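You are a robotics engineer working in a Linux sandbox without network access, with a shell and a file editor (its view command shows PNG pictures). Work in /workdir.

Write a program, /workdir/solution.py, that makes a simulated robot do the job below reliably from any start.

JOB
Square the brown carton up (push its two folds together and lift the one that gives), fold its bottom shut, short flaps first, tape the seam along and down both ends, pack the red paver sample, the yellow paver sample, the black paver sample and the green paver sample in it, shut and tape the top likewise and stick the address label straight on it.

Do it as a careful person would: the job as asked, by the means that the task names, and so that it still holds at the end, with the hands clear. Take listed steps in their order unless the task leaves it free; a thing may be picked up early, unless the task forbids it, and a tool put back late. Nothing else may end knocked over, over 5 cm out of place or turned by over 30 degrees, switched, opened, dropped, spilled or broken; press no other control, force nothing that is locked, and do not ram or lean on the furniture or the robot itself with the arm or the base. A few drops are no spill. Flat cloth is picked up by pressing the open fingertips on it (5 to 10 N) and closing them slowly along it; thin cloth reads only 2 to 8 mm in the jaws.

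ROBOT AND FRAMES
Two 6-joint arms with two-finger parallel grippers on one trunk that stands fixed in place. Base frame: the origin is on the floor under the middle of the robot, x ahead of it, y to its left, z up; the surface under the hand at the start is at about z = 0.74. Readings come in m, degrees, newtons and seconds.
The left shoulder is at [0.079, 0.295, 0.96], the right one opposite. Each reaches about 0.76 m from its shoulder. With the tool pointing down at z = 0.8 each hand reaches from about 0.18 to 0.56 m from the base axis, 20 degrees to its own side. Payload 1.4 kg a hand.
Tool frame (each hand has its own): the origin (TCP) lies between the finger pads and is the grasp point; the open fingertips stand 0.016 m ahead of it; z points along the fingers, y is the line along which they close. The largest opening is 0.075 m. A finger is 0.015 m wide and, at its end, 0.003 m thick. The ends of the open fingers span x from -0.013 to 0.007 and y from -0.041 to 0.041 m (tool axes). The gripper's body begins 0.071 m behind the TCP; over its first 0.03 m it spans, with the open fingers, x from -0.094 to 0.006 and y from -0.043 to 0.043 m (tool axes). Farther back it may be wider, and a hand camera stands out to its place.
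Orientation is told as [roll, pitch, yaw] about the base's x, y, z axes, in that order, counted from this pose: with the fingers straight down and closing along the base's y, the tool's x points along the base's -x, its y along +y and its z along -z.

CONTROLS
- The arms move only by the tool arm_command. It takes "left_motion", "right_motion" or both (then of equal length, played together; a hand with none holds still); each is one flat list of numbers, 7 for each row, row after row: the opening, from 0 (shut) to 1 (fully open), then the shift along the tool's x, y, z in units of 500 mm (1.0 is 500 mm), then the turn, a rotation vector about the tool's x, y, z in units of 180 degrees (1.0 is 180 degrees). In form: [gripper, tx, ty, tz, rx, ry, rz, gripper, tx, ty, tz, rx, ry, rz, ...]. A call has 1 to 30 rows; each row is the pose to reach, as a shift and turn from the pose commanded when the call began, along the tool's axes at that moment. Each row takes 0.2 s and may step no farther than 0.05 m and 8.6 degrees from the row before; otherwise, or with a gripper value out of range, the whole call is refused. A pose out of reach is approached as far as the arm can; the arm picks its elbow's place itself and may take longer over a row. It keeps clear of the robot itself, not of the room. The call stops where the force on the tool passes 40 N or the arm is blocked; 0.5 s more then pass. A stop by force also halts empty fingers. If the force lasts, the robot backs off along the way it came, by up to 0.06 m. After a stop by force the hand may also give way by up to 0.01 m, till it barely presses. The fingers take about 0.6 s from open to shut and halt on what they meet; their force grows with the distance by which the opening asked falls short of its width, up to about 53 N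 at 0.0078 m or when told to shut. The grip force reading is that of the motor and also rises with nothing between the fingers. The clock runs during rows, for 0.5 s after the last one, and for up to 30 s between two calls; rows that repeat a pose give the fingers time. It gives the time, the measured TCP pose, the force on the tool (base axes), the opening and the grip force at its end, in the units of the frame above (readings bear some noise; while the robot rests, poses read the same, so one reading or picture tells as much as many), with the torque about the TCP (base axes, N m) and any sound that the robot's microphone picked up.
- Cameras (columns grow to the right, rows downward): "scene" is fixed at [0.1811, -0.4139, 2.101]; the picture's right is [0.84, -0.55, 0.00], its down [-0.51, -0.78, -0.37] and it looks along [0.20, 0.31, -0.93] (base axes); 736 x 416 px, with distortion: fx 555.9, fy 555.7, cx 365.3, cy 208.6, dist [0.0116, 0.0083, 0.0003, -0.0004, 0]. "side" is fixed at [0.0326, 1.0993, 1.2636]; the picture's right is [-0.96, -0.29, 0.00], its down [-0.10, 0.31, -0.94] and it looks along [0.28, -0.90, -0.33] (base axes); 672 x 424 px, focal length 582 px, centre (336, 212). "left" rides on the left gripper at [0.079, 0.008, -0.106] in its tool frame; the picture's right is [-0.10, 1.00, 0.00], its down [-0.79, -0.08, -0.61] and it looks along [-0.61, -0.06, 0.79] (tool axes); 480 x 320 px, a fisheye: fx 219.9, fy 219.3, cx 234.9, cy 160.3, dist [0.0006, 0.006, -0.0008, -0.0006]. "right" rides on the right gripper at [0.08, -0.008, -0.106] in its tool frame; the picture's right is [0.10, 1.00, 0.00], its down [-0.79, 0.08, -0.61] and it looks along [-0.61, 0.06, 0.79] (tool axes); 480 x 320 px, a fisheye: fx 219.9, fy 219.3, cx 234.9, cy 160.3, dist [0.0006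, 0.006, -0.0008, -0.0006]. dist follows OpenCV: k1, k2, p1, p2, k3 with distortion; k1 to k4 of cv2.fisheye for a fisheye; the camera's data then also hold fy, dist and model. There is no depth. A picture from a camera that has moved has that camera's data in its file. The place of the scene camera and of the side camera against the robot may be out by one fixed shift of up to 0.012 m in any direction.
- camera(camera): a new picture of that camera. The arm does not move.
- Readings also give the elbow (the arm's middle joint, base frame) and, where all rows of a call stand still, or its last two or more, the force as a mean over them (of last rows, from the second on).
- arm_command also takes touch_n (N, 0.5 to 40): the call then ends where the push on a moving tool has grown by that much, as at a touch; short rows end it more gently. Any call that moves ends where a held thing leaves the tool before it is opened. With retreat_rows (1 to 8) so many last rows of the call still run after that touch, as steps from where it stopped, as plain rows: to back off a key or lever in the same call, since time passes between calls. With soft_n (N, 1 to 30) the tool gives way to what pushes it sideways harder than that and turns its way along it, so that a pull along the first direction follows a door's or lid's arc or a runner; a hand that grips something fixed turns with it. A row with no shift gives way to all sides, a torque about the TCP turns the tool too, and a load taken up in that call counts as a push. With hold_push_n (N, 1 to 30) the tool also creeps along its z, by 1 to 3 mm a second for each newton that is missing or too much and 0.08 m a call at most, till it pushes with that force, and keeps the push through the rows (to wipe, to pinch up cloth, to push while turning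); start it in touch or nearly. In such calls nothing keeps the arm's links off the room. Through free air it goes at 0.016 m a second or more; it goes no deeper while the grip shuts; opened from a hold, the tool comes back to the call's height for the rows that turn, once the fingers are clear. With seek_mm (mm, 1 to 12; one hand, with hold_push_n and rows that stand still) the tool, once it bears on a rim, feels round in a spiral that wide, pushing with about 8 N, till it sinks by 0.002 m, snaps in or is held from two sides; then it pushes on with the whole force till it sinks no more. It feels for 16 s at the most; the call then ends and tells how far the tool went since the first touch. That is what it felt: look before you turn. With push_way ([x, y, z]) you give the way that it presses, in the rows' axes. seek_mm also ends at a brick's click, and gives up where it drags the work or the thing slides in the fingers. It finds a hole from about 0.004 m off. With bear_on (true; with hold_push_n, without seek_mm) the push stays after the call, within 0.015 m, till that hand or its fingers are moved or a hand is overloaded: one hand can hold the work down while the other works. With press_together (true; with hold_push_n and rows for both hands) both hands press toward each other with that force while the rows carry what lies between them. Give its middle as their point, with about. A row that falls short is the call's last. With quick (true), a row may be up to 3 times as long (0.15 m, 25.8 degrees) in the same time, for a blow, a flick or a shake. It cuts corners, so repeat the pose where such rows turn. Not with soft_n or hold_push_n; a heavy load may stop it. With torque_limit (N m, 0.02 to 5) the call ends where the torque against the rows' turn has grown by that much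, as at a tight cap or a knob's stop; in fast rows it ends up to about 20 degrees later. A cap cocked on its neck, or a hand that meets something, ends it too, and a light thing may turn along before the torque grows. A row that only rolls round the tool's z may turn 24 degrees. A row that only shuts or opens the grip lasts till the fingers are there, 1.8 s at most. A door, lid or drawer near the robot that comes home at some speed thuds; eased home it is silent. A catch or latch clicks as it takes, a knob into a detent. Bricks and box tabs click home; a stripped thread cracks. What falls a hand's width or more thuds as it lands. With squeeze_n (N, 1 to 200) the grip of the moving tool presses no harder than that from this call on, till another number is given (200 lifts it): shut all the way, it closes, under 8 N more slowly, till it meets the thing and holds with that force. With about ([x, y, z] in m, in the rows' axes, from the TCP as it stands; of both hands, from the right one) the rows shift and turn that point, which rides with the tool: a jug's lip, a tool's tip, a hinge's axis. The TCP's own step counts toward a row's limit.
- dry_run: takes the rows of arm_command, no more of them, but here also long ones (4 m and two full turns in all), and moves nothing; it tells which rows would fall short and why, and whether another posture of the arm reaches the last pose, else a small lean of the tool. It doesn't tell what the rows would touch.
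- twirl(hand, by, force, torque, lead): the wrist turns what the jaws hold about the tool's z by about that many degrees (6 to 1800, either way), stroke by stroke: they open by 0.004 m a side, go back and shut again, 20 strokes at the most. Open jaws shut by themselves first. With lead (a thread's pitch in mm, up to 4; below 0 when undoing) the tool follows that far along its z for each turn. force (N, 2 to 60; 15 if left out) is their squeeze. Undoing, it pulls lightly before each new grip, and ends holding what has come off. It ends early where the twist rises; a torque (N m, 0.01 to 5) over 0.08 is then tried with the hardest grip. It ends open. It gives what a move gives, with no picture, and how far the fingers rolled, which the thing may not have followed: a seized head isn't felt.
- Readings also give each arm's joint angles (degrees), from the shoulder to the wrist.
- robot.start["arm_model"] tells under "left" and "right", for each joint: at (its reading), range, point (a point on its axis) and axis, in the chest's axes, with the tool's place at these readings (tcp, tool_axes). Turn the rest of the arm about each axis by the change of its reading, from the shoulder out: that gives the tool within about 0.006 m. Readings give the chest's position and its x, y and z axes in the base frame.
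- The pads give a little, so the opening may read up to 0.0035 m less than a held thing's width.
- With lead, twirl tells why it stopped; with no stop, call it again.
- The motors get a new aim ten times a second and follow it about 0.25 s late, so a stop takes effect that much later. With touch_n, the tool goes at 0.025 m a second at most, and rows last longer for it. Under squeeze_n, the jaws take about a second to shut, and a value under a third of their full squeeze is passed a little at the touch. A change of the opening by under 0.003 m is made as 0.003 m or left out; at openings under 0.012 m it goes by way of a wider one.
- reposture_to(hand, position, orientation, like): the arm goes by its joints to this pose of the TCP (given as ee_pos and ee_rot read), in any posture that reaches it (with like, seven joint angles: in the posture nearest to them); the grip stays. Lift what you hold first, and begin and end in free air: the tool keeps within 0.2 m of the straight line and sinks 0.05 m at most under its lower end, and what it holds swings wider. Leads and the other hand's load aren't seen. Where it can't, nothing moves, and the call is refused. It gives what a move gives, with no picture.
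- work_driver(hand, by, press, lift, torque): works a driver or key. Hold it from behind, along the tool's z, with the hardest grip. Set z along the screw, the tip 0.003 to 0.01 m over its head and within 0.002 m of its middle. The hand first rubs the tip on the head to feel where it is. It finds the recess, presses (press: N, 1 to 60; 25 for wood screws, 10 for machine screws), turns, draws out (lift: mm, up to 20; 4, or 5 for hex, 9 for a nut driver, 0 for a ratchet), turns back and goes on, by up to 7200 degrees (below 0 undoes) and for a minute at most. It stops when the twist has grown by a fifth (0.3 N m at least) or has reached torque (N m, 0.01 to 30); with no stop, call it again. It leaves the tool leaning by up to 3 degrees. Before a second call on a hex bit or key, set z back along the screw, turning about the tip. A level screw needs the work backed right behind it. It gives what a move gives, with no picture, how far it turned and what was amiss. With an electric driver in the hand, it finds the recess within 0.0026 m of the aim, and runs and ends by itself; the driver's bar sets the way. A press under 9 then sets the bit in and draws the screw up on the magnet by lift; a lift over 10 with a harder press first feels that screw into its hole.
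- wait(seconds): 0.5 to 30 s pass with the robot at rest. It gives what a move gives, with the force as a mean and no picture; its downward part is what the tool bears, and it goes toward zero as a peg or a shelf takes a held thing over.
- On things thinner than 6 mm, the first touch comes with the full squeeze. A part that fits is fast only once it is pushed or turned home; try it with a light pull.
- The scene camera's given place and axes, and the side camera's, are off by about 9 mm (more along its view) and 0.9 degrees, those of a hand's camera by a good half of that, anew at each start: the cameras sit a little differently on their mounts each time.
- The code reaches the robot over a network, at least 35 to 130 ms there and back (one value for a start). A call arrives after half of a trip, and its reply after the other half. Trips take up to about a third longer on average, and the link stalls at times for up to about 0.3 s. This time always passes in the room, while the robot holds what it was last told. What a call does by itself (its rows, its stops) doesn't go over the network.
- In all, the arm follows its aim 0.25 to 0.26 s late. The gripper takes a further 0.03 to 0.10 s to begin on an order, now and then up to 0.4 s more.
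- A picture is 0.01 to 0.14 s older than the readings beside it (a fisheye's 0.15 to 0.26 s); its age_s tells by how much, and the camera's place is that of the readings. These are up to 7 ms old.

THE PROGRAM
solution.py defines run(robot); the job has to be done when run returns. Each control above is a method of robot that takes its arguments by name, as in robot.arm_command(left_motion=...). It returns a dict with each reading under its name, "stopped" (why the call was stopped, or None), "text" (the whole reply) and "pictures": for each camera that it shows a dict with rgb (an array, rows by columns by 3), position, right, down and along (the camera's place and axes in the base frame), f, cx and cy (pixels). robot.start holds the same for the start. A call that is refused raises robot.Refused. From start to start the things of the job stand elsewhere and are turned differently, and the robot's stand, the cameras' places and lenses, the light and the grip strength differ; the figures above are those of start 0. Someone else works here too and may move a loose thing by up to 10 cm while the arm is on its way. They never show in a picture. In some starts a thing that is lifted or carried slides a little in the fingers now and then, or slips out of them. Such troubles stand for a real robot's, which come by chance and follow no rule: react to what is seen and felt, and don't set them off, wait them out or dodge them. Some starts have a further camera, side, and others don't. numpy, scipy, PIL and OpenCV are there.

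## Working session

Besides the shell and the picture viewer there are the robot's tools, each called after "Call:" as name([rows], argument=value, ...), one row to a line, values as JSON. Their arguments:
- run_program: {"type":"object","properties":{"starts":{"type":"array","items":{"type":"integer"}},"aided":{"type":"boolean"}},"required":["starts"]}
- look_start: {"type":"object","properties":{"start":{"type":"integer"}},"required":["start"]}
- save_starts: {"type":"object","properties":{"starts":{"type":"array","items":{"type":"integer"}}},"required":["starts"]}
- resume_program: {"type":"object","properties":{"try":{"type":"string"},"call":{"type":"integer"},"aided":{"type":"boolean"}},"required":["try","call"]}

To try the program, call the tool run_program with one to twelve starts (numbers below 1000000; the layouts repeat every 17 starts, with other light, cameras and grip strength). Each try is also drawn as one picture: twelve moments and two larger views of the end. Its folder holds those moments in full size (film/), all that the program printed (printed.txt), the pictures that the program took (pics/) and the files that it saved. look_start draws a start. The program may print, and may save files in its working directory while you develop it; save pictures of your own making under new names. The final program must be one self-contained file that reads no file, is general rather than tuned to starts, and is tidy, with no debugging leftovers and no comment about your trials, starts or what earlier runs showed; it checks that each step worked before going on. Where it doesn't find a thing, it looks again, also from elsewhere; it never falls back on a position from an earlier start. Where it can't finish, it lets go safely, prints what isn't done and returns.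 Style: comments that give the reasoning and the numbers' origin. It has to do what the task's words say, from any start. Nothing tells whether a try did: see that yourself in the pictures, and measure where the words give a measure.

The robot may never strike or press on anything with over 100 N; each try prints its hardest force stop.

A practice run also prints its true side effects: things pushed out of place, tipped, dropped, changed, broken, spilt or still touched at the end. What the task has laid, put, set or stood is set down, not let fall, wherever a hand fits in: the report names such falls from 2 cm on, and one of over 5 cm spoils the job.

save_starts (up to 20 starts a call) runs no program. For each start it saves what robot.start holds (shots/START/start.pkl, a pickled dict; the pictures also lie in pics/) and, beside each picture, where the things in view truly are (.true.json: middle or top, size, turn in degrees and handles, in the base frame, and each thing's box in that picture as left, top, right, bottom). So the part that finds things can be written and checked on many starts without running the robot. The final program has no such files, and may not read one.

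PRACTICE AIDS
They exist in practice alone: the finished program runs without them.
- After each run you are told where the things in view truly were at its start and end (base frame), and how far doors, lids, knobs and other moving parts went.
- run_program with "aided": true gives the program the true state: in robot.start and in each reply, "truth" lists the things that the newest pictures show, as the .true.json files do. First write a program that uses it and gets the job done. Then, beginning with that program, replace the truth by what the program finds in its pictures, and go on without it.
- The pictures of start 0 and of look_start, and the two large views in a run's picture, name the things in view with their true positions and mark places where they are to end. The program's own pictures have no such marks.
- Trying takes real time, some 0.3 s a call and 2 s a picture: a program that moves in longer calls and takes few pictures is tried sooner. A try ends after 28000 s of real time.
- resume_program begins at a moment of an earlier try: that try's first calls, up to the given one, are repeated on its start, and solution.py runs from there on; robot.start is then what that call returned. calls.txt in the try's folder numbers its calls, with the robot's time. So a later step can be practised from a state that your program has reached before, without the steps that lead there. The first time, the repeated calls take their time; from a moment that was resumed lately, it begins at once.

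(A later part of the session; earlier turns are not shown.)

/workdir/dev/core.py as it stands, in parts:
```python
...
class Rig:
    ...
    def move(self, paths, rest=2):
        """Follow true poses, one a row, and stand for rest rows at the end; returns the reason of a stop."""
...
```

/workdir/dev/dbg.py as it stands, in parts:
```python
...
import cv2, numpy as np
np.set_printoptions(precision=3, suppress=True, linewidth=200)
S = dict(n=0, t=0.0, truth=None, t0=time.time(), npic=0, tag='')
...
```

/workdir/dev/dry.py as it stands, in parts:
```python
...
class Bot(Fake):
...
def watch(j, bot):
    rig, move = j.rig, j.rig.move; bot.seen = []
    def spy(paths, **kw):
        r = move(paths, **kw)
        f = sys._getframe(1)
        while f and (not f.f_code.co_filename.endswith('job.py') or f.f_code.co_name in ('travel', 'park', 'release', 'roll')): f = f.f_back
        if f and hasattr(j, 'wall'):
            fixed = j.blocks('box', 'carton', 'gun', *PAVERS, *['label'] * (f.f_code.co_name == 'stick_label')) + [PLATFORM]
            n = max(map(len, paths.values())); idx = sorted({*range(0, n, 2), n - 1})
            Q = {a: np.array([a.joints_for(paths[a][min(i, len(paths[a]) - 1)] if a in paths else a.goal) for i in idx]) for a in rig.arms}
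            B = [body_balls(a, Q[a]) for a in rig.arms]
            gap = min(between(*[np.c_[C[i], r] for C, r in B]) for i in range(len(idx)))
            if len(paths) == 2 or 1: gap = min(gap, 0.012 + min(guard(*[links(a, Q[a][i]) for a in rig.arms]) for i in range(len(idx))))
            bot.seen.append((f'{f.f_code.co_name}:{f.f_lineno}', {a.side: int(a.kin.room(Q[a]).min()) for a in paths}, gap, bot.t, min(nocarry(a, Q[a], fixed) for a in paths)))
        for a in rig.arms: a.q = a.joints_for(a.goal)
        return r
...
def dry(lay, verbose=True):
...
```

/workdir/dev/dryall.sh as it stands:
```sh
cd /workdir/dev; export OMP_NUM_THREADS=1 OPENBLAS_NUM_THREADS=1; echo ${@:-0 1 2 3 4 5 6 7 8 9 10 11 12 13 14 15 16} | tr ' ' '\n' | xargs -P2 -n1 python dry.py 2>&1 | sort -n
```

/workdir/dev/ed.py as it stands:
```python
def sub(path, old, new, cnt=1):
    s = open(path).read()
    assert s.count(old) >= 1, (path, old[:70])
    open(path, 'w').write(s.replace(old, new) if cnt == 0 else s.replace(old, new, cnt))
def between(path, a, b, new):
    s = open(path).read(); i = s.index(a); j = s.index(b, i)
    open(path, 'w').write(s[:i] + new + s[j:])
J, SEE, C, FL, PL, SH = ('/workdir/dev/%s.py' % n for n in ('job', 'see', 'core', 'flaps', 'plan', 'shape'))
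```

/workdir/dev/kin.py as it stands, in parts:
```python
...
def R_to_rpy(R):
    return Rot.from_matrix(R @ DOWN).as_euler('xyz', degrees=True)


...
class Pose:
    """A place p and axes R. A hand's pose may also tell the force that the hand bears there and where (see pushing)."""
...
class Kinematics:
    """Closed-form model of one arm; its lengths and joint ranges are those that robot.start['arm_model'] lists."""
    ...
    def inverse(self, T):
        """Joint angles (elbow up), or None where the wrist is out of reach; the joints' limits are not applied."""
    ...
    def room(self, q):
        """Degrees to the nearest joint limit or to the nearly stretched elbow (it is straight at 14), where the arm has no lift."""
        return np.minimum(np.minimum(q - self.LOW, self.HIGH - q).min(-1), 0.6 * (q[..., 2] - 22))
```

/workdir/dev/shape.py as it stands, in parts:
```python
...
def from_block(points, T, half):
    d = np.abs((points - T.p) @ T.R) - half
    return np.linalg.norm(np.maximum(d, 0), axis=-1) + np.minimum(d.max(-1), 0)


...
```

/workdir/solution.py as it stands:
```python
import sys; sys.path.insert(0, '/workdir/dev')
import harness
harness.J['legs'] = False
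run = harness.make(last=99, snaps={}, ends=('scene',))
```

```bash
        fits = [fit(pictures, 'card', lying, T, [(angle, 15)]) for T, angle in ((F, corner), (F, 32), (flat, 2))]
        found = max(fits, key=lambda f: f.area)
        if found.share < 0.8:
            raise Failed('the carton is not lying where it should')
        return found.pose, found.values[0]

    def pop(self, more):
        """Push the flat carton's folds together and lift the right one, which is the one that gives. Returns its pose and corner angle."""
        rig, (L, R) = self.rig, self.rig.arms
        for _ in range(4):
            self.slide_carton()
            left, right = fold_poses(self.at['carton'])
            self.place_hands(left(0.02, 0.06), right(0.02, 0.06))
            if self.find('carton', L, R):
                break
        F = self.at['carton']
        left, right = fold_poses(F)

        def arc(corner, f=0):
            a = np.radians(corner)
            return right(-0.15 * (1 - np.cos(a)), 0.15 * np.sin(a) - 0.002, f)
        force = min(self.thrust(F), 22) + more
        # The left tip has to meet the lower layer, so it is pressed on the table, and it pushes less than the right one, lest it ride up.
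        rig.both((left(0.02, 0.004), right(0.02, 0.006)), (left(0.012, down=4), right(0.012, down=2)), (left(0, f=2, down=6), right(0, down=2)),
                 (left(0, f=3, down=10), right(0, f=4, down=2)), v=0.05)
        # The sheet slides and shortens by some 0.03 m, which costs 4.5 N. The push eases off in the same call, before the arm counts as blocked.
        hard = [(left(0, f=0.85 * force, down=13), right(0, up, force)) for up in (0.018, 0.03)]
        hard += [(left(0, f=0.9 * force, down=14), right(0, 0.034, force + 4.5))] * 5
        easing = [(left(0, f=0.8 * f, down=4 + 0.4 * f), arc(a, f)) for a, f in ((15, 15), (20, 9), (30, 5), (50, 3), (70, 2), (90, 2))]
        if not rig.both((left(0, f=6, down=11), right(0, 0.018, 8)), *hard, *easing[:3], v=0.04, rest=0):
            rig.both(*easing[3:], v=0.05)
            rig.go(R, arc(70), arc(50), arc(35), v=0.1)     # it springs back to about 32 degrees
        rig.go(R, R.goal.shifted(F.R @ vec(0.03, 0, 0.03)), R.goal.shifted(F.R @ vec(0.03, 0, 0.08)), v=0.1)
        return self.see_tube(F, 32, R)

    def bend_over(self, F, corner):
        """Bend the tube well past square: a crease keeps about half of its deepest bend. Returns its pose and corner angle."""
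        rig, (L, R) = self.rig, self.rig.arms
        left, a = fold_poses(F)[0], np.radians(corner)
        self.box, self.bulk = F, ((-0.115, 0.115 + 0.15 * np.cos(a)), (-0.124, 0.124), (0, 0.005 + 0.15 * np.sin(a)))
        self.at.pop('carton', None)
        L.opening, R.opening = 0, 0.8
        if L.goal.gap(left(0))[0] > 0.02:
            self.travel(L, left(0.035, 0.03), left(0.015, 0.004), left(0, f=2, down=4))
        self.travel(R, vee(F, corner, 0, 0.02, 0.05))
        rig.go(R, vee(F, corner, 0, 0.02, 0.004), *[vee(F, a, up=0.002) for a in np.linspace(corner, 88, 6)], vee(F, 93, 6), vee(F, 99, 10), v=0.08)
        # Past square, the right hand's weight holds the tube on the table, and the left hand has to make way.
        rig.go(L, left(0.004, 0.003), left(0.04, 0.006), left(0.156, 0.17))
        rig.go(R, vee(F, 104, 7), *[vee(F, a, 3) for a in np.linspace(110, 148, 5)], v=0.07)
        rig.go(R, *[vee(F, a, 1) for a in (135, 120, 105)], vee(F, 92, up=0.003), vee(F, 88, 0, 0.02, 0.05), v=0.08)
        self.bulk = ((-0.115, 0.17), (-0.124, 0.124), (0, 0.155))
        self.park(R)
        return self.see_tube(F, 80, L)

    def square_up(self):
        L, F, corner = self.rig.left, self.at['carton'], 0
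        for attempt in range(7):
            if corner < 15:
                self.box, self.at['carton'] = None, F
                F, corner = self.pop(min(attempt, 3))
            if corner < 15:
                self.rig.go(L, L.goal.along(0, 0, -0.025), L.goal.along(0, 0, -0.025).shifted(0, 0, 0.04), v=0.1)
                continue
            F, corner = self.bend_over(F, corner)
            if corner > 62:     # the first short flap squares it from there
                self.box, self.corner = F, corner
                return
        raise Failed('the carton does not stay open')

    def stand_up(self):
        """Take the upper bottom flap and tip the tube over onto its top flaps, so that the bottom is up."""
        rig, L = self.rig, self.rig.left
        for _ in range(3):
            skew = np.cos(np.radians(self.corner))
            start = self.box.along(0.075 * skew, 0, 0)
            # The near wall stays put when the short flap squares the tube, so that is what goes to the spot. Folding then draws it 0.045 m left.
            end = self.spot.along(0.045 - WIDE * skew, -0.008, 0)
            T = tipping(start, end, 0, 30, 0, 0.008)
            L.opening = 0.8
            self.travel(L, T.along(0, 0, -0.06), T)
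            L.opening = 0.3
            rig.go(L, tipping(start, end, 0, 30, 18), v=0.05)
            L.opening = 0
            rig.go(L, tipping(start, end, 0, 30), v=0.03)
            if L.width > 0.0015:        # card reads 0.0026 m
                break
            rig.grip(L, 0.8)
            rig.go(L, T.along(0, 0, -0.08))
            self.box, self.corner = self.see_tube(self.box, self.corner, L)
        else:
            raise Failed('cannot get hold of the bottom flap')
        rig.go(L, *[tipping(start, end, tilt, pitch, lift=lift) for tilt, pitch, lift in TIPPING], v=0.1)
        rig.grip(L, 0.4)
        rig.go(L, L.goal.along(0, 0, -0.03).shifted(0, 0, 0.05))
        self.box, self.corner = end.along(WIDE * (skew - 0.3), 0, 0), 72        # standing, it springs back to about that
        self.box_size(BOTTOM + FLAP)

    # ---- Shutting ----
    #
    # A flap takes 5 N at 0.055 m from its hinge to break its crease (at about 20 degrees), then 3 to 4 N, and it springs half way back.
    # That is more than holds the light box on the table, so one hand always braces it. The long flaps jam on the corners of the short
    # ones unless both of those are right down.

    def on_box(self, T, force=0 * Z, point=TIP):
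        """A hand's pose and push, given in the box's frame."""
        return pushing(self.box @ T, self.box.R @ np.asarray(force, float), point)

    def at_flap(self, side, angle, radius, across, R, f=0, off=0.004):
        T, inward = on_flap(side, angle, self.H, radius, across, R, off)
        return self.on_box(T, f * inward)

    def over_right_wall(self, angle=103, radius=0.042, f=6, off=0.004):
        """One finger of the right hand on the right flap, the other outside the wall, where it can brace the box."""
        T, inward = on_flap('right', angle, self.H, radius, 0.033, aim(120, 56, 22), off)
        return self.on_box(T.along(0, -0.0375 * self.rig.right.opening, 0), f * inward)

    def off_by(self, arm, T):
        """How far the hand stands from the pose T on the box, in the box's axes."""
        return self.box.inv() @ arm.at.p - T.p

    def pinch_flap(self, side, look):
        """The left hand takes a standing long flap near its left end; look() brings the box's pose up to date."""
        rig, L = self.rig, self.rig.left
        for _ in range(3):
            look()
            L.opening = 0.7
            self.travel(L, self.on_box(pinch(side, 0, self.H, 0.11)), self.on_box(pinch(side, 0, self.H)), skip=('box',))
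            rig.grip(L, 0)
            if L.width > 0.0015:
                return
            rig.grip(L, 0.7)
            rig.go(L, self.on_box(pinch(side, 0, self.H, 0.12)))
        raise Failed('the left hand misses the %s flap' % side)

    def fold_right_flap(self):
        """The left hand holds the near flap. The right flap, going in between the long ones, squares the tube."""
        rig, (L, R), H, F, hold = self.rig, self.rig.arms, self.H, self.at_flap, self.over_right_wall

        def look():
            """From here on, the box's pose is the one that it has when squared about its near wall."""
            corner = np.radians(self.see_box({**ALL_UP, 'far': -5 * (H == BOTTOM)}, L, corner=self.corner if H == BOTTOM else 88))
            self.box = self.box.along(-WIDE * np.cos(corner), WIDE * (1 - np.sin(corner)), 0)
        L.opening = 0.7
        self.travel(L, self.on_box(pinch('near', 0, H, 0.12)))
        self.pinch_flap('near', look)
        # Pushed close to the near wall, the flap bends before the tube shears too far.
        push, R.opening = aim(120, 60, 25), 0
        for more in (0, 1, 2):
            y = -0.05 + 0.009 * more      # the skewed flap shoves the tip toward the near flap's edge, where it may catch
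            self.travel(R, F('right', 0, 0.058, y, push, off=0.04), F('right', 0, 0.058, y, push, off=0.022), v=0.06)
            rig.trim(R)
            rig.go(R, *[F('right', a, 0.057, y, push, f) for a, f in ((0, 0), (10, 2.5), (20, 5 + more), (35, 4.5 + more))], v=0.04)
            if R.miss < 0.02:
                rig.go(R, F('right', 55, 0.052, -0.04, push, 3.5 + more), F('right', 72, 0.052, -0.036, push, 3.5 + more), v=0.05)
            bent = R.miss < 0.02
            rig.go(R, F('right', 45, 0.055, -0.04, push), F('right', 20 * bent, 0.06, -0.04, push, off=0.018), v=0.1)
            if bent:
                break
        else:
            raise Failed('the right short flap does not bend')
        R.opening = 0.95
        rig.go(R, hold(20, 0.06, 0, 0.02), hold(30, 0.054, 0, 0.012), v=0.1)
        self.press_right_flap(40)
        rig.grip(L, 0.3)
        rig.go(L, self.on_box(pinch('near', 0, H, 0.11)), v=0.12)

    def press_right_flap(self, start):
        """Press the creased right flap down from that angle, and close the outer finger up to the wall."""
        rig, R, hold = self.rig, self.rig.right, self.over_right_wall
        for more in (0, 1, 2):
            rig.go(R, hold(start, 0.05, 1), hold(60, 0.048, 3 + more), hold(80, 0.045, 4 + more), hold(), v=0.06)
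            if R.at.p[2] - R.goal.p[2] < 0.008:
                break
            rig.go(R, hold(60, 0.05, 0), v=0.06)
        else:
            raise Failed('the right short flap jams')
        R.opening = 0.62
        rig.go(R, hold(f=5.5))

    def fold_left_flap(self):
        """Crease the left flap against the right hand's brace, in line with it lest the box turn."""
        rig, (L, R), F = self.rig, self.rig.arms, self.at_flap
        push, held, L.opening = aim(-14, 54, 80), R.goal, 0
        rig.go(L, F('left', 0, 0.11, 0.02, push, off=0.035), v=0.12)
        for more in (0, 1, 2):
            self.see_box({**ALL_UP, 'right': 105})
            rig.go(L, F('left', 0, 0.057, 0.03, push, off=0.03), F('left', 0, 0.057, 0.03, push, off=0.018), v=0.1)
            rig.trim(L)
            for a, r, f in ((10, 0.057, 2.5), (22, 0.057, 5), (36, 0.056, 5), (55, 0.052, 4), (80, 0.046, 4.5), (107, 0.042, 6)):
                brace = (f + more) * max(np.cos(np.radians(a)), 0) * self.box.R[:, 0]
                rig.both((F('left', a, r, 0.03, push, f + more), pushing(held, -held.bears[0] - brace, TIP)), v=0.04)
                if L.miss > 0.02:
                    break
            else:
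                rig.go(L, *[F('left', a, 0.045, 0.03, push) for a in (80, 55)], F('left', 50, 0.045, 0.03, push).shifted(0, 0, 0.07), v=0.1)
                return
            rig.both((F('left', 0, 0.06, 0.03, push, off=0.035), held), v=0.08)
        raise Failed('the left short flap does not bend')

    def bend_near_flap(self):
        """The left hand bends the near flap half way, while its inner finger holds the left short flap down. True if it has not slipped."""
        rig, L, H, P = self.rig, self.rig.left, self.H, self.on_box
        L.opening = 0.8
        rig.go(L, P(fork(H, 0, 0.11)), v=0.12)
        self.see_box({**ALL_UP, 'near': 8, 'right': 105, 'left': 65}, L)
        rig.go(L, P(fork(H, 0, 0.10)), P(fork(H, 0, 0.045)), v=0.08)
        L.opening = 0.54
        rig.go(L, P(fork(H, 0, 0.035)), P(fork(H, 0, 0.012), -2 * Z), P(fork(H, 0), -9 * Z), v=0.05)
        rig.go(L, P(fork(H, 25), -10 * Z), P(fork(H, 55), -10 * Z), w=15)
        back = [P(fork(H, 20), -5 * Z), P(fork(H, 15, 0.012)), P(fork(H, 15, 0.11, 0.005))]
        self.see_box({**ALL_UP, 'near': 42, 'right': 105, 'left': 90})
        if np.linalg.norm(self.off_by(L, fork(H, 55))) < 0.016:
            return True
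        rig.go(L, *back, v=0.08, w=25)
        return False

    def take_over_near_flap(self):
        """The right hand leaves the right short flap, now caught, and presses the near flap down; true if it is down."""
        rig, (L, R), H, P, hold = self.rig, self.rig.arms, self.H, self.on_box, self.over_right_wall

        def near(angle, f=0, off=0.004):
            """A flat hand meets the flap with the tip's rough corner. A push flatter than 0.3 : 1 would shove the box, a steeper one slip."""
            return P(on_flap('near', angle, H, 0.054, 0.045, aim(115, 33), off)[0], (0, min(0.15 + (90 - angle) / 110, 0.3) * f, -f))
        R.opening = 0.85
        rig.go(R, hold(85, 0.045, 0), hold(85, 0.045, 0).shifted(0, 0, 0.03), P(tip_at((0.085, 0.02, H + 0.1), aim(115, 42, 6))), v=0.12)
        L.opening, R.opening = 0.24, 0
        rig.both((P(fork(H, 60), -10 * Z), near(45).shifted(0, 0, 0.06)), (P(fork(H, 66, 0, -0.002), -10 * Z), near(52, off=0.025)), v=0.12, w=15)
        rig.trim(R)
        shares = ((-0.002, 10, near(57)), (-0.002, 6, near(61, 5)), (0, 2, near(63, 8)))
        rig.both(*[(P(fork(H, 66, 0, out), -f * Z), T) for out, f, T in shares], v=0.04)
        # The least rub would drag the box, so the jaws open and rise clear of both flaps before they leave.
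        L.opening, free = 0.4, fork(H, 64, 0.004, 0.009)
        rig.both((P(free), near(63, 8.5)), v=0.02)
        rig.both((P(free.along(0, 0, -0.05)), near(66, 9)), (P(fork(H, 45, 0.03, 0.01).along(0, 0, -0.07)), near(68, 9)), v=0.1)
        if R.miss < 0.018:
            rig.go(R, near(80, 10), near(92, 13), v=0.04)
        return R.miss < 0.018

    def fold_near_flap(self):
        rig, (L, R), hold = self.rig, self.rig.arms, self.over_right_wall
        for _ in range(5):
            if self.bend_near_flap():
                if self.take_over_near_flap():
                    return
            elif not self.astray():
                continue
            # Left alone, the near flap rests at about 24 degrees and keeps the short flaps caught, so both hands are free to begin anew.
            caught = {**ALL_UP, 'near': 24, 'right': 82, 'left': 82}
            R.opening = 0.95 * (R.opening > 0)
            rig.go(R, relaxed(R.goal), R.goal.along(0, 0, -0.03).shifted(0, 0, 0.06), v=0.1)
            self.see_box(caught, L, R)
            if self.astray():
                self.set_straight(caught)
            R.opening = 0.95
            self.travel(R, hold(40, 0.06, 0).shifted(0, 0, 0.06), hold(40, 0.055, 0, 0.012))
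            self.press_right_flap(70)
            L.opening = 0.8
            self.travel(L, self.on_box(fork(self.H, 0, 0.12)))
        raise Failed('the near flap does not go down')

    def fold_far_flap(self):
        """The left hand creases the far flap, and then holds both long flaps down with a finger on each."""
        rig, (L, R), H, P = self.rig, self.rig.arms, self.H, self.on_box

        def far(angle, radius=0.05, f=0):
            return P(pinch('far', angle, H, radius), -f * Z, 0 * Z)

        def astride(y, rise, sideways=0, f=0):
            return P(straddle(H, y, rise), vec(0, -sideways, -f))
        L.opening = 0.7
        rig.go(L, L.goal.shifted(0, 0, 0.04), far(0, 0.12), v=0.12)
        self.pinch_flap('far', lambda: self.see_box({'far': -3}, L))
        rig.go(L, *[far(a, f=3) for a in (10, 30, 50, 70)], w=18)
        rig.go(L, far(50), far(37))     # where it comes to rest
        rig.grip(L, 0.3)
        rig.go(L, far(37, 0.11))
        L.opening = 0.66
        for _ in range(4):
            rig.go(L, astride(0.02, 0.085), astride(0.02, 0.055), v=0.1)
            rig.go(L, astride(0.016, 0.042, 1.5, 2), astride(0.004, 0.025, 2.5, 6), astride(0, 0.01, 1, 9), astride(0, 0, 0, 12), v=0.04)
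            self.see_box({})
            if (np.abs(self.off_by(L, straddle(H))) < (0.02, 0.012, 0.012)).all():
                break
            rig.go(L, astride(0.005, 0.015, 0, 3), astride(0.02, 0.055), v=0.08)
        else:
            raise Failed('the long flaps do not lie flat')
        rig.go(R, R.goal.along(0, 0, -0.08), v=0.1)
        self.box_size(H + 0.006)
        self.holding_down = L

    def fold_short_flaps(self):
        self.fold_right_flap()
        self.fold_left_flap()

    def fold_long_flaps(self):
        self.fold_near_flap()
        self.fold_far_flap()

    def shut(self):
        self.fold_short_flaps()
        self.fold_long_flaps()

    # ---- Taping ----
    #
    # The roller, 0.012 m in radius, touches an end wall at x = 0.124 and the flaps at z = 0.013. It lays tape only where it presses with
    # 4 N or more. The strip begins and ends 0.035 to 0.04 m below the rim, which leaves the legs their length of some 0.05 m.

    def gun_at(self, x, z, lean, fx=0.0, fz=0.0):
        """The right hand's pose for the gun's roller on the seam's line, z above the rim, with the handle leaning to the left."""
        grip = ROLLER.inv() @ TAPING_GRIP
        return self.on_box(Pose((x, 0, self.H + z), rot(Y, -lean) @ GUN_UP) @ grip, (fx, 0, fz), grip.inv().p)

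    def roll(self, part, *poses):
        """A part of the strip counts as laid if the tape is heard to rip off the roll, and the box has not given way."""
        rig, R = self.rig, self.rig.right
        rig.heard = ''
        stop = rig.go(R, *poses, v=0.04)
        off = (R.at.p - R.goal.p) * (1, 1, 'wall' not in part)
        if not stop and np.linalg.norm(off) < 0.015 and 'rip' in rig.heard:
            self.laid.add(part)

    def roll_right_half(self):
        """Up the right wall and half way along the seam, while the left hand holds the flaps, and with them the box, down."""
        rig, R, gun = self.rig, self.rig.right, self.gun_at
        self.travel(R, gun(0.165, -0.034, 3))
        rig.go(rig.left, pushing(rig.left.goal, -16.5 * Z, TIP))
        self.see_box({}, R)
        rig.go(R, gun(0.145, -0.034, 3), v=0.05)
        rig.trim(R)
        self.roll('right wall', gun(0.127, -0.034, 3), gun(0.124, -0.034, 3, -5.5), gun(0.124, -0.006, 3, -5.5, 1))
        rig.go(R, gun(0.127, 0.002, 4, -1, 1), gun(0.128, 0.028, 8), v=0.05)      # well clear of the rim, at which the roller could jam
        rig.trim(R, tol=0.005)
        self.roll('right half', gun(0.102, 0.026, 15), gun(0.102, 0.013, 15), gun(0.102, 0.013, 15, 0, -7), gun(0.02, 0.013, 15, -0.5, -7))

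    def roll_left_half(self):
        """On along the seam and down the left wall."""
        rig, (L, R), gun = self.rig, self.rig.arms, self.gun_at

        def steady(azimuth):
            return tip_at((-0.082, 0.062, self.H + 0.005), aim(azimuth, 20, -85))

        def room(azimuth):
            T = self.box @ steady(azimuth)
            reach = ease(L, [T, T.shifted(0, 0, 0.03)], self.blocks('box'), 12, 0.012)
            return reach if reach < 0.3 else min(reach, 1 + apart(L, L.reach(T), R, R.reach(gun(-0.135, -0.04, 44)))[0] / 0.03)
        # The empty box would slide from the roller at the left wall, so the left hand presses on it, if it has room beside the right one.
        azimuth, easy = best((-55, -45, -35), room)
        steadied, L.opening, T = easy > 0.3, 0, steady(azimuth)
        if steadied:
            self.travel(L, self.on_box(T.shifted(0, 0, 0.03)), self.on_box(T), self.on_box(T, -20 * Z), v=0.05)
        else:
            self.park(L)
        self.roll('left half', gun(0, 0.013, 20, -0.5, -6.5), gun(-0.1, 0.013, 36, -0.5, -6.5))
        if not rig.go(R, gun(-0.106, 0.016, 37, 0, -1), gun(-0.134, 0.016, 40), v=0.04) and (steadied or self.H == TOP):
            self.roll('left wall', gun(-0.134, -0.016, 44), gun(-0.124, -0.016, 44, 2), gun(-0.122, -0.016, 44, 6), gun(-0.122, -0.04, 44, 6, -0.3))
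            rig.go(R, R.goal.shifted(-0.015 * self.box.R[:, 0]), v=0.05)
        if steadied:
            rig.go(L, self.on_box(T), self.on_box(T.along(0, 0, -0.015).shifted(0, 0, 0.035)), v=0.1)
            self.park(L)
        # Drawn 0.085 m away from where it last stuck, the tape snaps on the blade.
        rig.go(R, R.goal.shifted(-0.085 * self.box.R[:, 0] + 0.01 * Z), gun(-0.22, 0.06, 36), v=0.07)
        self.see_box({})

    def lay_strip(self):
        """Roll one strip up the right wall, along the seam and down the left wall; or what is missing of it."""
        rig, (L, R), gun = self.rig, self.rig.arms, self.gun_at
        if len(self.laid) == 4:
            return
        if self.gun_grip(self.at['gun'], grips=[TAPING_GRIP])[2] < 0.15:
            self.move_gun(self.gun_spot)
        self.take(R, 'gun', lambda: self.gun_grip(self.at['gun'], grips=[TAPING_GRIP]))
        if self.holding_down:
            self.roll_right_half()
            if len(self.laid) < 2:
                rig.go(R, relaxed(R.goal), gun(0.12, 0.08, 10), v=0.1)
                return
            rig.go(L, relaxed(L.goal), L.goal.along(0, 0, -0.05), v=0.08)       # the tape holds the flaps now
            self.holding_down = None
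        else:
            self.travel(R, gun(0.02, 0.06, 15))
            self.see_box({}, R)
            rig.go(R, gun(0.02, 0.013, 15), gun(0.02, 0.013, 15, -0.5, -7), v=0.05)
        self.roll_left_half()

    def tape(self):
        self.laid = set()
        for _ in range(3):
            self.carrying(self.lay_strip)
            self.carrying(self.stow_gun)
            if len(self.laid) == 4:
                return
            if self.H == BOTTOM and not self.holding_down:
                self.see_box({})
                self.set_straight({})
        raise Failed('the tape does not stick all along')

    # ---- Moving the empty box ----

    def clasp(self, y, force):
        """A fingertip on each end wall, 0.087 m up: on the walls either way up, clear of the flaps' hinges."""
        rig = self.rig
        rig.left.opening = rig.right.opening = 0
        self.place_hands(*end_tips(self.box, y, 0.087, 0.03))
        rig.both(end_tips(self.box, y, 0.087, 0.015))
        rig.trim(*rig.arms)
        rig.both(end_tips(self.box, y, 0.087, 0.002), end_tips(self.box, y, 0.087, 0, force), v=0.04)

    def astray(self):
        """Has the empty box drifted to where the hands would be in each other's way?"""
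        d, turn = self.box.gap(self.spot)
        return self.H == BOTTOM and (d > 0.035 or turn > 8)

    def set_straight(self, flaps):
        self.clasp(0, 5)
        self.rig.both(end_tips(self.spot, 0, 0.087, 0, 5), end_tips(self.spot, 0, 0.087), end_tips(self.spot, 0, 0.087, 0.03), v=0.04, w=12)
        self.box = self.spot
        self.see_box(flaps, *self.rig.arms)

    def swing_over(self):
        """Between two fingertips below and beside its centre of mass (0.11 m up), the box swings over by its own weight."""
        rig, end = self.rig, self.spot.along(0, 0.008, 0)       # it comes down about that much short
        self.clasp(-0.017, 8)
        # Its corners need 0.15 m to swing through. The lift ends downward, which leaves the soft arms nearer their commands.
        rig.both(end_tips(self.box, -0.017, 0.168, 0, 8), end_tips(self.box, -0.017, 0.158, 0, 7), v=0.04)
        rig.call('wait', seconds=1.5)
        # It hangs some 35 degrees short of upright, so it is rolled flat over the edge that lands first.
        rig.both(*[end_tips(end, y, z, 0, 8) for y, z in ((-0.06, 0.155), (-0.06, 0.116), (-0.03, 0.112), (0, 0.096), (0.017, 0.078))], v=0.045, w=15)
        rig.both(end_tips(end, 0.017, 0.08), end_tips(end, 0.017, 0.082, 0.03), v=0.05)
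        self.box = self.spot
        self.box_size(TOP + FLAP)
        self.park(rig.right)

    def turn_over(self):
        rig, (L, R) = self.rig, self.rig.arms
        self.see_box({}, L)
        self.spot = self.upright_spot
        for _ in range(3):
            self.swing_over()
            self.travel(L, in_box(self.box, 1, 0, 0.225, 0, 46))
            self.see_box({}, L)
            for _ in range(3):      # once it is packed, the box is too heavy to be set straight
                if (np.array(self.box.gap(self.spot)) > (0.02, 4.5)).any():
                    self.set_straight({})
            self.park(R)
            # Either way up the box has the same outline, so a fingertip feels whether it is open: shut flaps would stop it 0.028 m short.
            over = in_box(self.box, 1, 0, 0.225, 0, 46)
            self.travel(L, over, in_box(self.box, 1, 0, 0.155, 0, 50), v=0.08)
            upright = L.at.p[2] - TABLE < 0.155 + 0.016
            rig.go(L, over)
            if upright:
                self.H = TOP
                return
        raise Failed('the carton does not turn over')

    # ---- Packing ----

    def pack(self, name):
        """The pavers go in as two stacks of two, 0.07 m high, side by side; the hand tilts toward the middle to clear the long flaps."""
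        rig, L = self.rig, self.rig.left
        layer, side = divmod(PAVERS.index(name), 2)
        side, dips = 1 - 2 * side, (52, 60, 68)
        self.find(name)
        for _ in range(3):
            if self.paver_grip(L, name, dips)[2] < 0.15:
                self.move_paver(name, placed(self.box, BOX_FOOT + (0, 0, 0, 0.04)))
        grip = self.take(L, name, lambda: self.paver_grip(L, name, dips))
        held_dip = np.degrees(np.arcsin(-grip.R[2, 2]))
        dip = min(held_dip, 56)     # the steepest at which the arm reaches into the box
        low = 0.036 + 0.035 * layer + 0.035 * np.sin(np.radians(held_dip - dip))        # the hand's height when the paver's lowest corner lands

        def at(y, z, tilt=0, dip=dip):
            return in_box(self.box, side, y, z, tilt, dip)
        self.see_box(ALL_UP)
        in_full_view = self.box
        try:
            self.travel(L, at(0, 0.225, 0, 46))
            with suppress(Failed):      # under the arm, the box is at best seen well enough to tell that it has been moved
                if self.see_box(ALL_UP) < 0.02:
                    self.box = in_full_view
            rig.go(L, at(0, 0.215, 0, 46), v=0.08)
            rig.trim(L)
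            rig.go(L, at(0, 0.17, 0, 50), at(0.005, 0.135, 3, 52), at(0.036, low + 0.04, 16), v=0.08)
            rig.trim(L)
            rig.go(L, at(0.036, low, 16), v=0.05)
        except Upset:
            if (np.abs(self.box.inv() @ L.at.p)[:2] > (LONG - 0.01, WIDE - 0.01)).any():     # else it has slipped into the box
                raise
        self.release(L, 0.7)
        del self.at[name]
        out = [at(0.03, low + 0.04, 16), at(0.005, 0.135, 3, 52), at(0, 0.17, 0, 50)]
        rig.go(L, *[T for T in out if T.p[2] > L.goal.p[2]], at(0, 0.225, 0, 46), v=0.1)

    # ---- The label ----

    def stick_label(self):
        """The left hand takes the label by the end that stands out of the feeder and lays it along the box, where the right one dabs it on."""
        rig, (L, R), P = self.rig, self.rig.arms, self.on_box
        H = TOP + 0.002

        def at(x, up=0.0, style=None):
            return self.at['label'] @ tip_at((x, 0, 0.075 + up), aim(0, *(style or (dip, roll))))

        def easy(style):
            return ease(L, [at(-0.075, 0.01, style), at(-0.038, 0, style)], self.blocks('label'), 12, 0.012) - style[0] / 100 + style[1] / 1000

        def hanging(h):
            """The hand h over the top, so placed that the label's free end, which hangs 0.064 m below it and 0.097 m from it, stays on its mark."""
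            return P(tip_at((0.058 - np.sqrt(0.097 ** 2 - min(h, 0.064) ** 2), 0.032, H + h), aim(0, 28, roll)))

        def dab(x, up=0.0, f=0.0):
            return P(tip_at((x, 0.028, H + 0.002 + up), aim(130, 55, 15)), -f * Z)
        self.park(R)
        self.see_box({})
        L.opening = 0.4
        self.find('label')
        for _ in range(4):
            dip, roll = best([(d, r) for d in (28, 36, 44, 52) for r in (90, -90)], easy)[0]
            self.travel(L, at(-0.08, 0.015))
            if self.find('label', L):
                break
        rig.go(L, at(-0.07, 0.003), v=0.05)
        rig.trim(L)
        rig.go(L, at(-0.038), v=0.05)
        rig.trim(L)
        rig.grip(L, 0, rows=5)
        rig.go(L, at(-0.038, 0.015), at(-0.05, 0.04), v=0.03)
        rig.go(L, at(-0.10, 0.10), v=0.06)
        L.carried = np.array([(0, 0, z, 0.04) for z in (0.04, 0.08)])
        self.travel(L, hanging(0.11))
        R.opening = 0
        self.travel(R, dab(0.11, 0.08))
        rig.go(L, hanging(0.075), v=0.06)
        rig.trim(L)
        rig.go(L, *[hanging(h) for h in (0.064, 0.055, 0.045, 0.03, 0.018, 0.006)], v=0.03)
        L.carried = np.zeros((0, 4))
        for x in (0.045, 0.015, -0.015, -0.045):        # dabs, since a stroke would drag the label
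            rig.go(R, dab(x, 0.02), dab(x), dab(x, f=7), v=0.06)
            if x == 0.015:      # with half of it stuck and held, the left hand slides off its glue
                rig.grip(L, 0.12)
                rig.go(L, hanging(0.009).shifted(-0.035 * self.box.R[:, 0]), v=0.02)
                rig.go(L, L.goal.along(0, 0, -0.07).shifted(0, 0, 0.03))
            rig.go(R, dab(x), dab(x, 0.02), v=0.06)
        rig.go(R, dab(0.0, 0.08))

    def label(self):
        L, R = self.rig.arms
        for _ in range(3):
            self.stick_label()
            self.park(L)
            self.park(R)
            self.see_box({})
            found = fit(self.look(), 'white', lambda: [LABEL[0] * (1, 1, 0) + TOP * Z], self.box.along(0, 0.03, 0))
            if found.share > 0.6:       # the rest is print
                if found.pose.gap(self.box)[1] > 10:
                    raise Failed('the label sits askew')
                return
        raise Failed('the label does not come to lie on the carton')

    # ---- The whole ----

    def tidy(self):
        L, R = self.rig.arms
        self.park(L)
        self.carrying(self.move_gun, self.gun_home)
        self.park(R)

    def steps(self):
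        return [('look the table over', self.survey), ('make room', self.make_room), ('square the carton up', self.square_up),
                ('stand it bottom up', self.stand_up), ('fold the bottom shut', self.shut), ('tape the bottom', self.tape),
                ('turn the carton upright', self.turn_over),
                *[('pack the %s paver' % name, lambda name=name: self.carrying(self.pack, name)) for name in PAVERS],
                ('fold the top shut', self.shut), ('tape the top', self.tape), ('stick the label on', self.label),
                ('put the tape gun back', self.tidy)]

    def let_go(self):
        """Set down what is held, stop pressing, and take the hands away."""
        self.holding_down = None
        for arm in self.rig.arms:
            if arm in self.held:
                with suppress(Failed):
                    self.put(arm, self.came_from)
            with suppress(Failed):
                self.rig.go(arm, relaxed(arm.goal))
                if arm not in self.held and self.wall:
                    self.rig.grip(arm, max(arm.opening, 0.3))
                    self.back_off(arm)
                    self.park(arm)


def run(robot):
    job = Job(robot)
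    steps = job.steps()
    for i, (name, step) in enumerate(steps):
        try:
            step()
        except (Failed, robot.Refused) as reason:
            print('Stopped: %s. Not done: %s.' % (reason, ', '.join(name for name, _ in steps[i:])))
            job.let_go()
            return
        print('Done: %s.' % name)
EOF
python - <<'EOF'
p='/workdir/dev/new/core.py'
s=open(p).read()
s=s.replace('''def steps(a, b, v, w, least=1):''','''def relaxed(T):
    """The same pose without its push."""
    return Pose(T.p, T.R)


def rows_between(a, b, v, w, least=1):''').replace("steps(out[-1]","rows_between(out[-1]").replace("len(steps(p[-1]","len(rows_between(p[-1]").replace("p += steps(p[-1]","p += rows_between(p[-1]")
s=s.replace('''    T = Pose(T.p, T.R)
    T.bears''','''    T = relaxed(T)
    T.bears''')
open(p,'w').write(s)
EOF
grep -n "steps(" core.py; mkdir -p ../old8 && cp ../{kin,cam,reg,core,shape,plan,flaps,see,job}.py ../old8/ && cp *.py ../ ; cd ..; grep -n "arm_balls\|from_block\|way(\|GRIP_B\|GRIPS_" dry.py harness.py xh.py fake.py replay.py dbg.py | cut -c1-140; cat fake.py | head -50
```

```text
dry.py:29:    return min(g, *(min(from_block(np.c_[c, r], T, h).min() for c in C) for T, h in fixed))
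xh.py:21:GRIP_B = Pose((-0.178, 0.033, -0.004), rot(Y, -20) @ rot(Z, 180) @ DOWN)
xh.py:23:def gun_at(B, x, z, lean, fx=0, fz=0, y=0, grip=GRIP_B):
xh.py:25:def gun_rel(B, R, grip=GRIP_B):
dbg.py:86:    from shape import arm_balls, from_block
dbg.py:87:    b = arm_balls(arm.kin, T, arm.opening * 0.075)
dbg.py:88:    return min((round(float(from_block(b, P, h).min()), 3), n) for n, P, h in blocks), int(arm.margin(T))
"""A robot that follows its commands perfectly: catches crashes, bad margins and arm-to-arm clashes before a real run."""
import sys, os, pickle, importlib.util; sys.path.insert(0, '/workdir/dev')
from plan import *
import dbg
class Fake:
    class Refused(Exception): pass
    def __init__(self, start=None):
        self.start = start or {}; self.t = 0; self.T = {}; self.w = {'left': 0.075, 'right': 0.075}; self.rig = None; self.log = []
        self.kin = {s: Kinematics(s) for s in ('left', 'right')}
        self.pic = pickle.load(open('/workdir/shots/9/start.pkl', 'rb'))['pictures']
        if start:
            for s in self.kin: self.T[s] = Pose(start[s + '_ee_pos'], rpy_to_R(start[s + '_ee_rot']))
    def reply(self, **kw):
        r = dict(stopped=None, text='', time_s=self.t, truth=[], **kw)
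        for s, T in self.T.items():
            q = self.kin[s].inverse(T); q = np.zeros(6) if q is None else q
            r.update({s + '_ee_pos': T.p, s + '_ee_rot': R_to_rpy(T.R), s + '_joint angles': np.insert(q, 2, 0), s + '_ft_force': [0, 0, 0], s + '_ft_torque': [0, 0, 0], s + '_grip_width': max(self.w[s], 0.0026), s + '_grasp_force': 0})
        return r
    def sync(self):
        obj = dbg.S.get('obj'); self.rig = obj if hasattr(obj, 'arms') else getattr(obj, 'rig', self.rig)
        if not self.T: self.T = {a.side: a.cmd for a in self.rig.arms}
    def arm_command(self, **kw):
        self.sync(); rows = {}
        for s in self.kin:
            if s + '_motion' in kw:
                m = np.reshape(kw[s + '_motion'], (-1, 7)); rows[s] = [self.T[s] @ Pose(r[1:4] * 0.5, from_rotvec(r[4:] * np.pi)) for r in m]
                self.w[s] = m[-1, 0] * 0.075
        n = len(m); mg = {s: int(min(self.kin[s].margin(T) for T in p)) for s, p in rows.items()}; gap = 1
        for i in range(n):
            for s in rows: self.T[s] = rows[s][i]
            if self.rig and i % 2 == 0:
                b = [body_balls(a, self.kin[a.side].inverse(self.T[a.side])) for a in self.rig.arms if self.kin[a.side].inverse(self.T[a.side]) is not None]
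                if len(b) == 2: gap = min(gap, between(*[np.c_[C[0], r] for C, r in b]))
        self.t += 0.2 * n + 0.6
        f = sys._getframe(1)
        while f and os.path.basename(f.f_code.co_filename) in ('core.py', 'plan.py', 'dbg.py', 'fake.py'): f = f.f_back
        self.log.append((f'{f.f_code.co_name}:{f.f_lineno}', mg, round(float(gap), 3), round(self.t)))
        return self.reply()
    def camera(self, camera): self.sync(); return self.reply(pictures={camera: self.pic.get(camera, self.pic['scene'])})
    def wait(self, seconds): self.t += seconds; return self.reply()
    def reposture_to(self, hand, position, orientation, like=None): self.T[hand] = Pose(position, rpy_to_R(orientation)); return self.reply()
if __name__ == '__main__':
    os.makedirs('/tmp/fake', exist_ok=True); os.chdir('/tmp/fake'); os.system('rm -f /tmp/fake/*')
    spec = importlib.util.spec_from_file_location('sol', '/workdir/solution.py'); m = importlib.util.module_from_spec(spec); spec.loader.exec_module(m)
    f = Fake(); m.run(f)
    print([l for l in f.log if min(l[1].values()) < 12 or l[2] < 0.03], 'calls', len(f.log), 't', round(f.t))
    print(os.popen('grep -A14 Traceback log.txt').read())
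```

```bash
cd /workdir/dev; cat > build.py <<'EOF'
"""Join the parts into one file: python dev/build.py [out]"""
import re, sys, ast
PARTS = 'kin cam reg core shape plan flaps see job'.split()
HEAD = '''"""Square up a flat carton, shut and tape its bottom, pack four pavers, shut and tape its top, and label it.

The arms are soft and are read some degrees off, so the program first calibrates them against the cameras. From then on it plans in true
poses, looks for each thing anew before it touches it, and pushes by commanding the joints' deflection. Every step is checked by sight,
by where the hand has got to, by the jaws' opening or by sound, and is repeated where it has not worked.

Lengths are in metres, angles in degrees, forces in newtons. The things' sizes and the forces that card and tape need are measured ones.
"""
import re
from collections import namedtuple
from contextlib import suppress
from heapq import heappop, heappush
from itertools import count, product
from math import ceil

import cv2
import numpy as np
from scipy.optimize import least_squares, minimize
from scipy.spatial.transform import Rotation as Rot
'''
body = []
for p in PARTS:
    lines = [l for l in open('/workdir/dev/%s.py' % p).read().split('\n') if not re.match(r'(from \S+ )?import ', l)]
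    body.append('\n'.join(lines).strip('\n'))
text = HEAD + '\n' + '\n\n\n'.join(body) + '\n'
tree = ast.parse(text)
defined = [n.name for n in ast.walk(tree) if isinstance(n, (ast.FunctionDef, ast.ClassDef))] + [t.id for n in tree.body if isinstance(n, ast.Assign) for t in ast.walk(n.targets[0]) if isinstance(t, ast.Name)]
used = {n.id for n in ast.walk(tree) if isinstance(n, ast.Name) and isinstance(n.ctx, ast.Load)} | {n.attr for n in ast.walk(tree) if isinstance(n, ast.Attribute)}
top = [n.name for n in tree.body if isinstance(n, (ast.FunctionDef, ast.ClassDef))]
print('unused', [d for d in defined if d not in used and not d.startswith('__') and d != 'run'], 'twice', {d for d in top if top.count(d) > 1}, 'lines', text.count('\n'), 'longest', max(map(len, text.split('\n'))))
import builtins, symtable
def free(t):
    out = {s.get_name() for s in t.get_symbols() if s.is_global() and s.is_referenced()}
    for c in t.get_children(): out |= free(c)
    return out
ns = {}; exec(compile(text, 'solution', 'exec'), ns)
print('undefined', [n for n in free(symtable.symtable(text, 's', 'exec')) if n not in ns and not hasattr(builtins, n)])
open(sys.argv[1] if len(sys.argv) > 1 else '/workdir/solution.py', 'w').write(text)
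EOF
cat > e1.py <<'EOF'
from ed import *
sub('/workdir/dev/dry.py', "min(from_block(np.c_[c, r], T, h).min() for c in C)", "(from_block(C, T, h) - r).min()")
sub('/workdir/dev/dry.py', "    def spy(paths, **kw):\n        r = move(paths, **kw)", "    def spy(paths, *a, **kw):\n        r = move(paths, *a, **kw)")
sub('/workdir/dev/dbg.py', "np.set_printoptions(", """import kin, core
kin.Pose.__repr__ = lambda T: '(%.4f %.4f %.4f | %.1f %.1f %.1f)' % (*T.p, *kin.R_to_rpy(T.R))
kin.Kinematics.margin = lambda k, T: -99.0 if k.inverse(T) is None else k.room(k.inverse(T))
_read = core.Arm.read
def read(a, r):
    _read(a, r)
    if a.side + '_ft_force' in r: a.force = np.array(r[a.side + '_ft_force'])
core.Arm.read = read
np.set_printoptions(""")
EOF
python e1.py; python build.py /tmp/sol.py; cat xh.py | head -20; bash dryall.sh 2 15 | cut -c1-250
```

```text
unused [] twice set() lines 2308 longest 155
undefined ['a', 'dip', 'x', 'j', 'name', 'z']
"""experiment helpers"""
from plan import *
from dbg import *
def body():
    a, b = (thing('brown carton ' + k) for k in ('left wall', 'right wall'))
    if not (a and b): return None
    a, b = a['centre'], b['centre']; d = np.subtract(b, a); c = (np.add(a, b)) / 2
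    return Pose((c[0], c[1], 0.74), rot(Z, np.degrees(np.arctan2(d[1], d[0]))))
def bs():
    b = body()
    return b and '(%.3f %.3f %.0f)' % (b.p[0], b.p[1], np.degrees(np.arctan2(b.R[1, 0], b.R[0, 0])))
def arc(B, H, n, a, R3, r=0.05, w=0.0, off=0.005, f=0.0):
    d = 0.11 if n % 180 == 0 else 0.075
    P = Pose(R=rot(Z, n)) @ Pose((d, 0, H), rot(Y, -a))
    return pushing(B @ tip_at(P @ vec(off, w, r), R3), B.R @ P.R @ vec(-f, 0, 0), TIP)
def rel(B, a):
    return f"{a.side[0]} tip{(B.inv() @ (a.at @ TIP) * 1000).round()} err{(B.R.T @ (a.at.p - a.goal.p) * 1000).round()} F{(B.R.T @ a.force).round()}"
def flap(n, a, H):
    d = 0.11 if n % 180 == 0 else 0.075
    return Pose(R=rot(Z, n)) @ Pose((d, 0, H), rot(Y, -a)) @ Pose(R=rot(Z, -n))
2 (0.41 -0.11 -56) (0.43 -0.13 -84) (0.65 -0.61 25) t 822 cpu 40 puts 8 nudges 6 slides 4 nudge:509l=9 take:408fix=6 nudge:509fix=-2 roll_left_half:996fix=7 roll_left_half:1001fix=6 
15 (0.41 -0.11 -56) (0.43 -0.25 -84) (0.44 -0.63 25) t 786 cpu 44 puts 7 nudges 0 slides 6 take:408fix=7 roll_left_half:996fix=7 roll_left_half:1001fix=6 stick_label:1167l=9 
```

```bash
cd /workdir; python dev/build.py; cp solution.py dev/sol_v1.py
```

```text
unused [] twice set() lines 2308 longest 155
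undefined ['a', 'j', 'name', 'dip', 'z', 'x']
```

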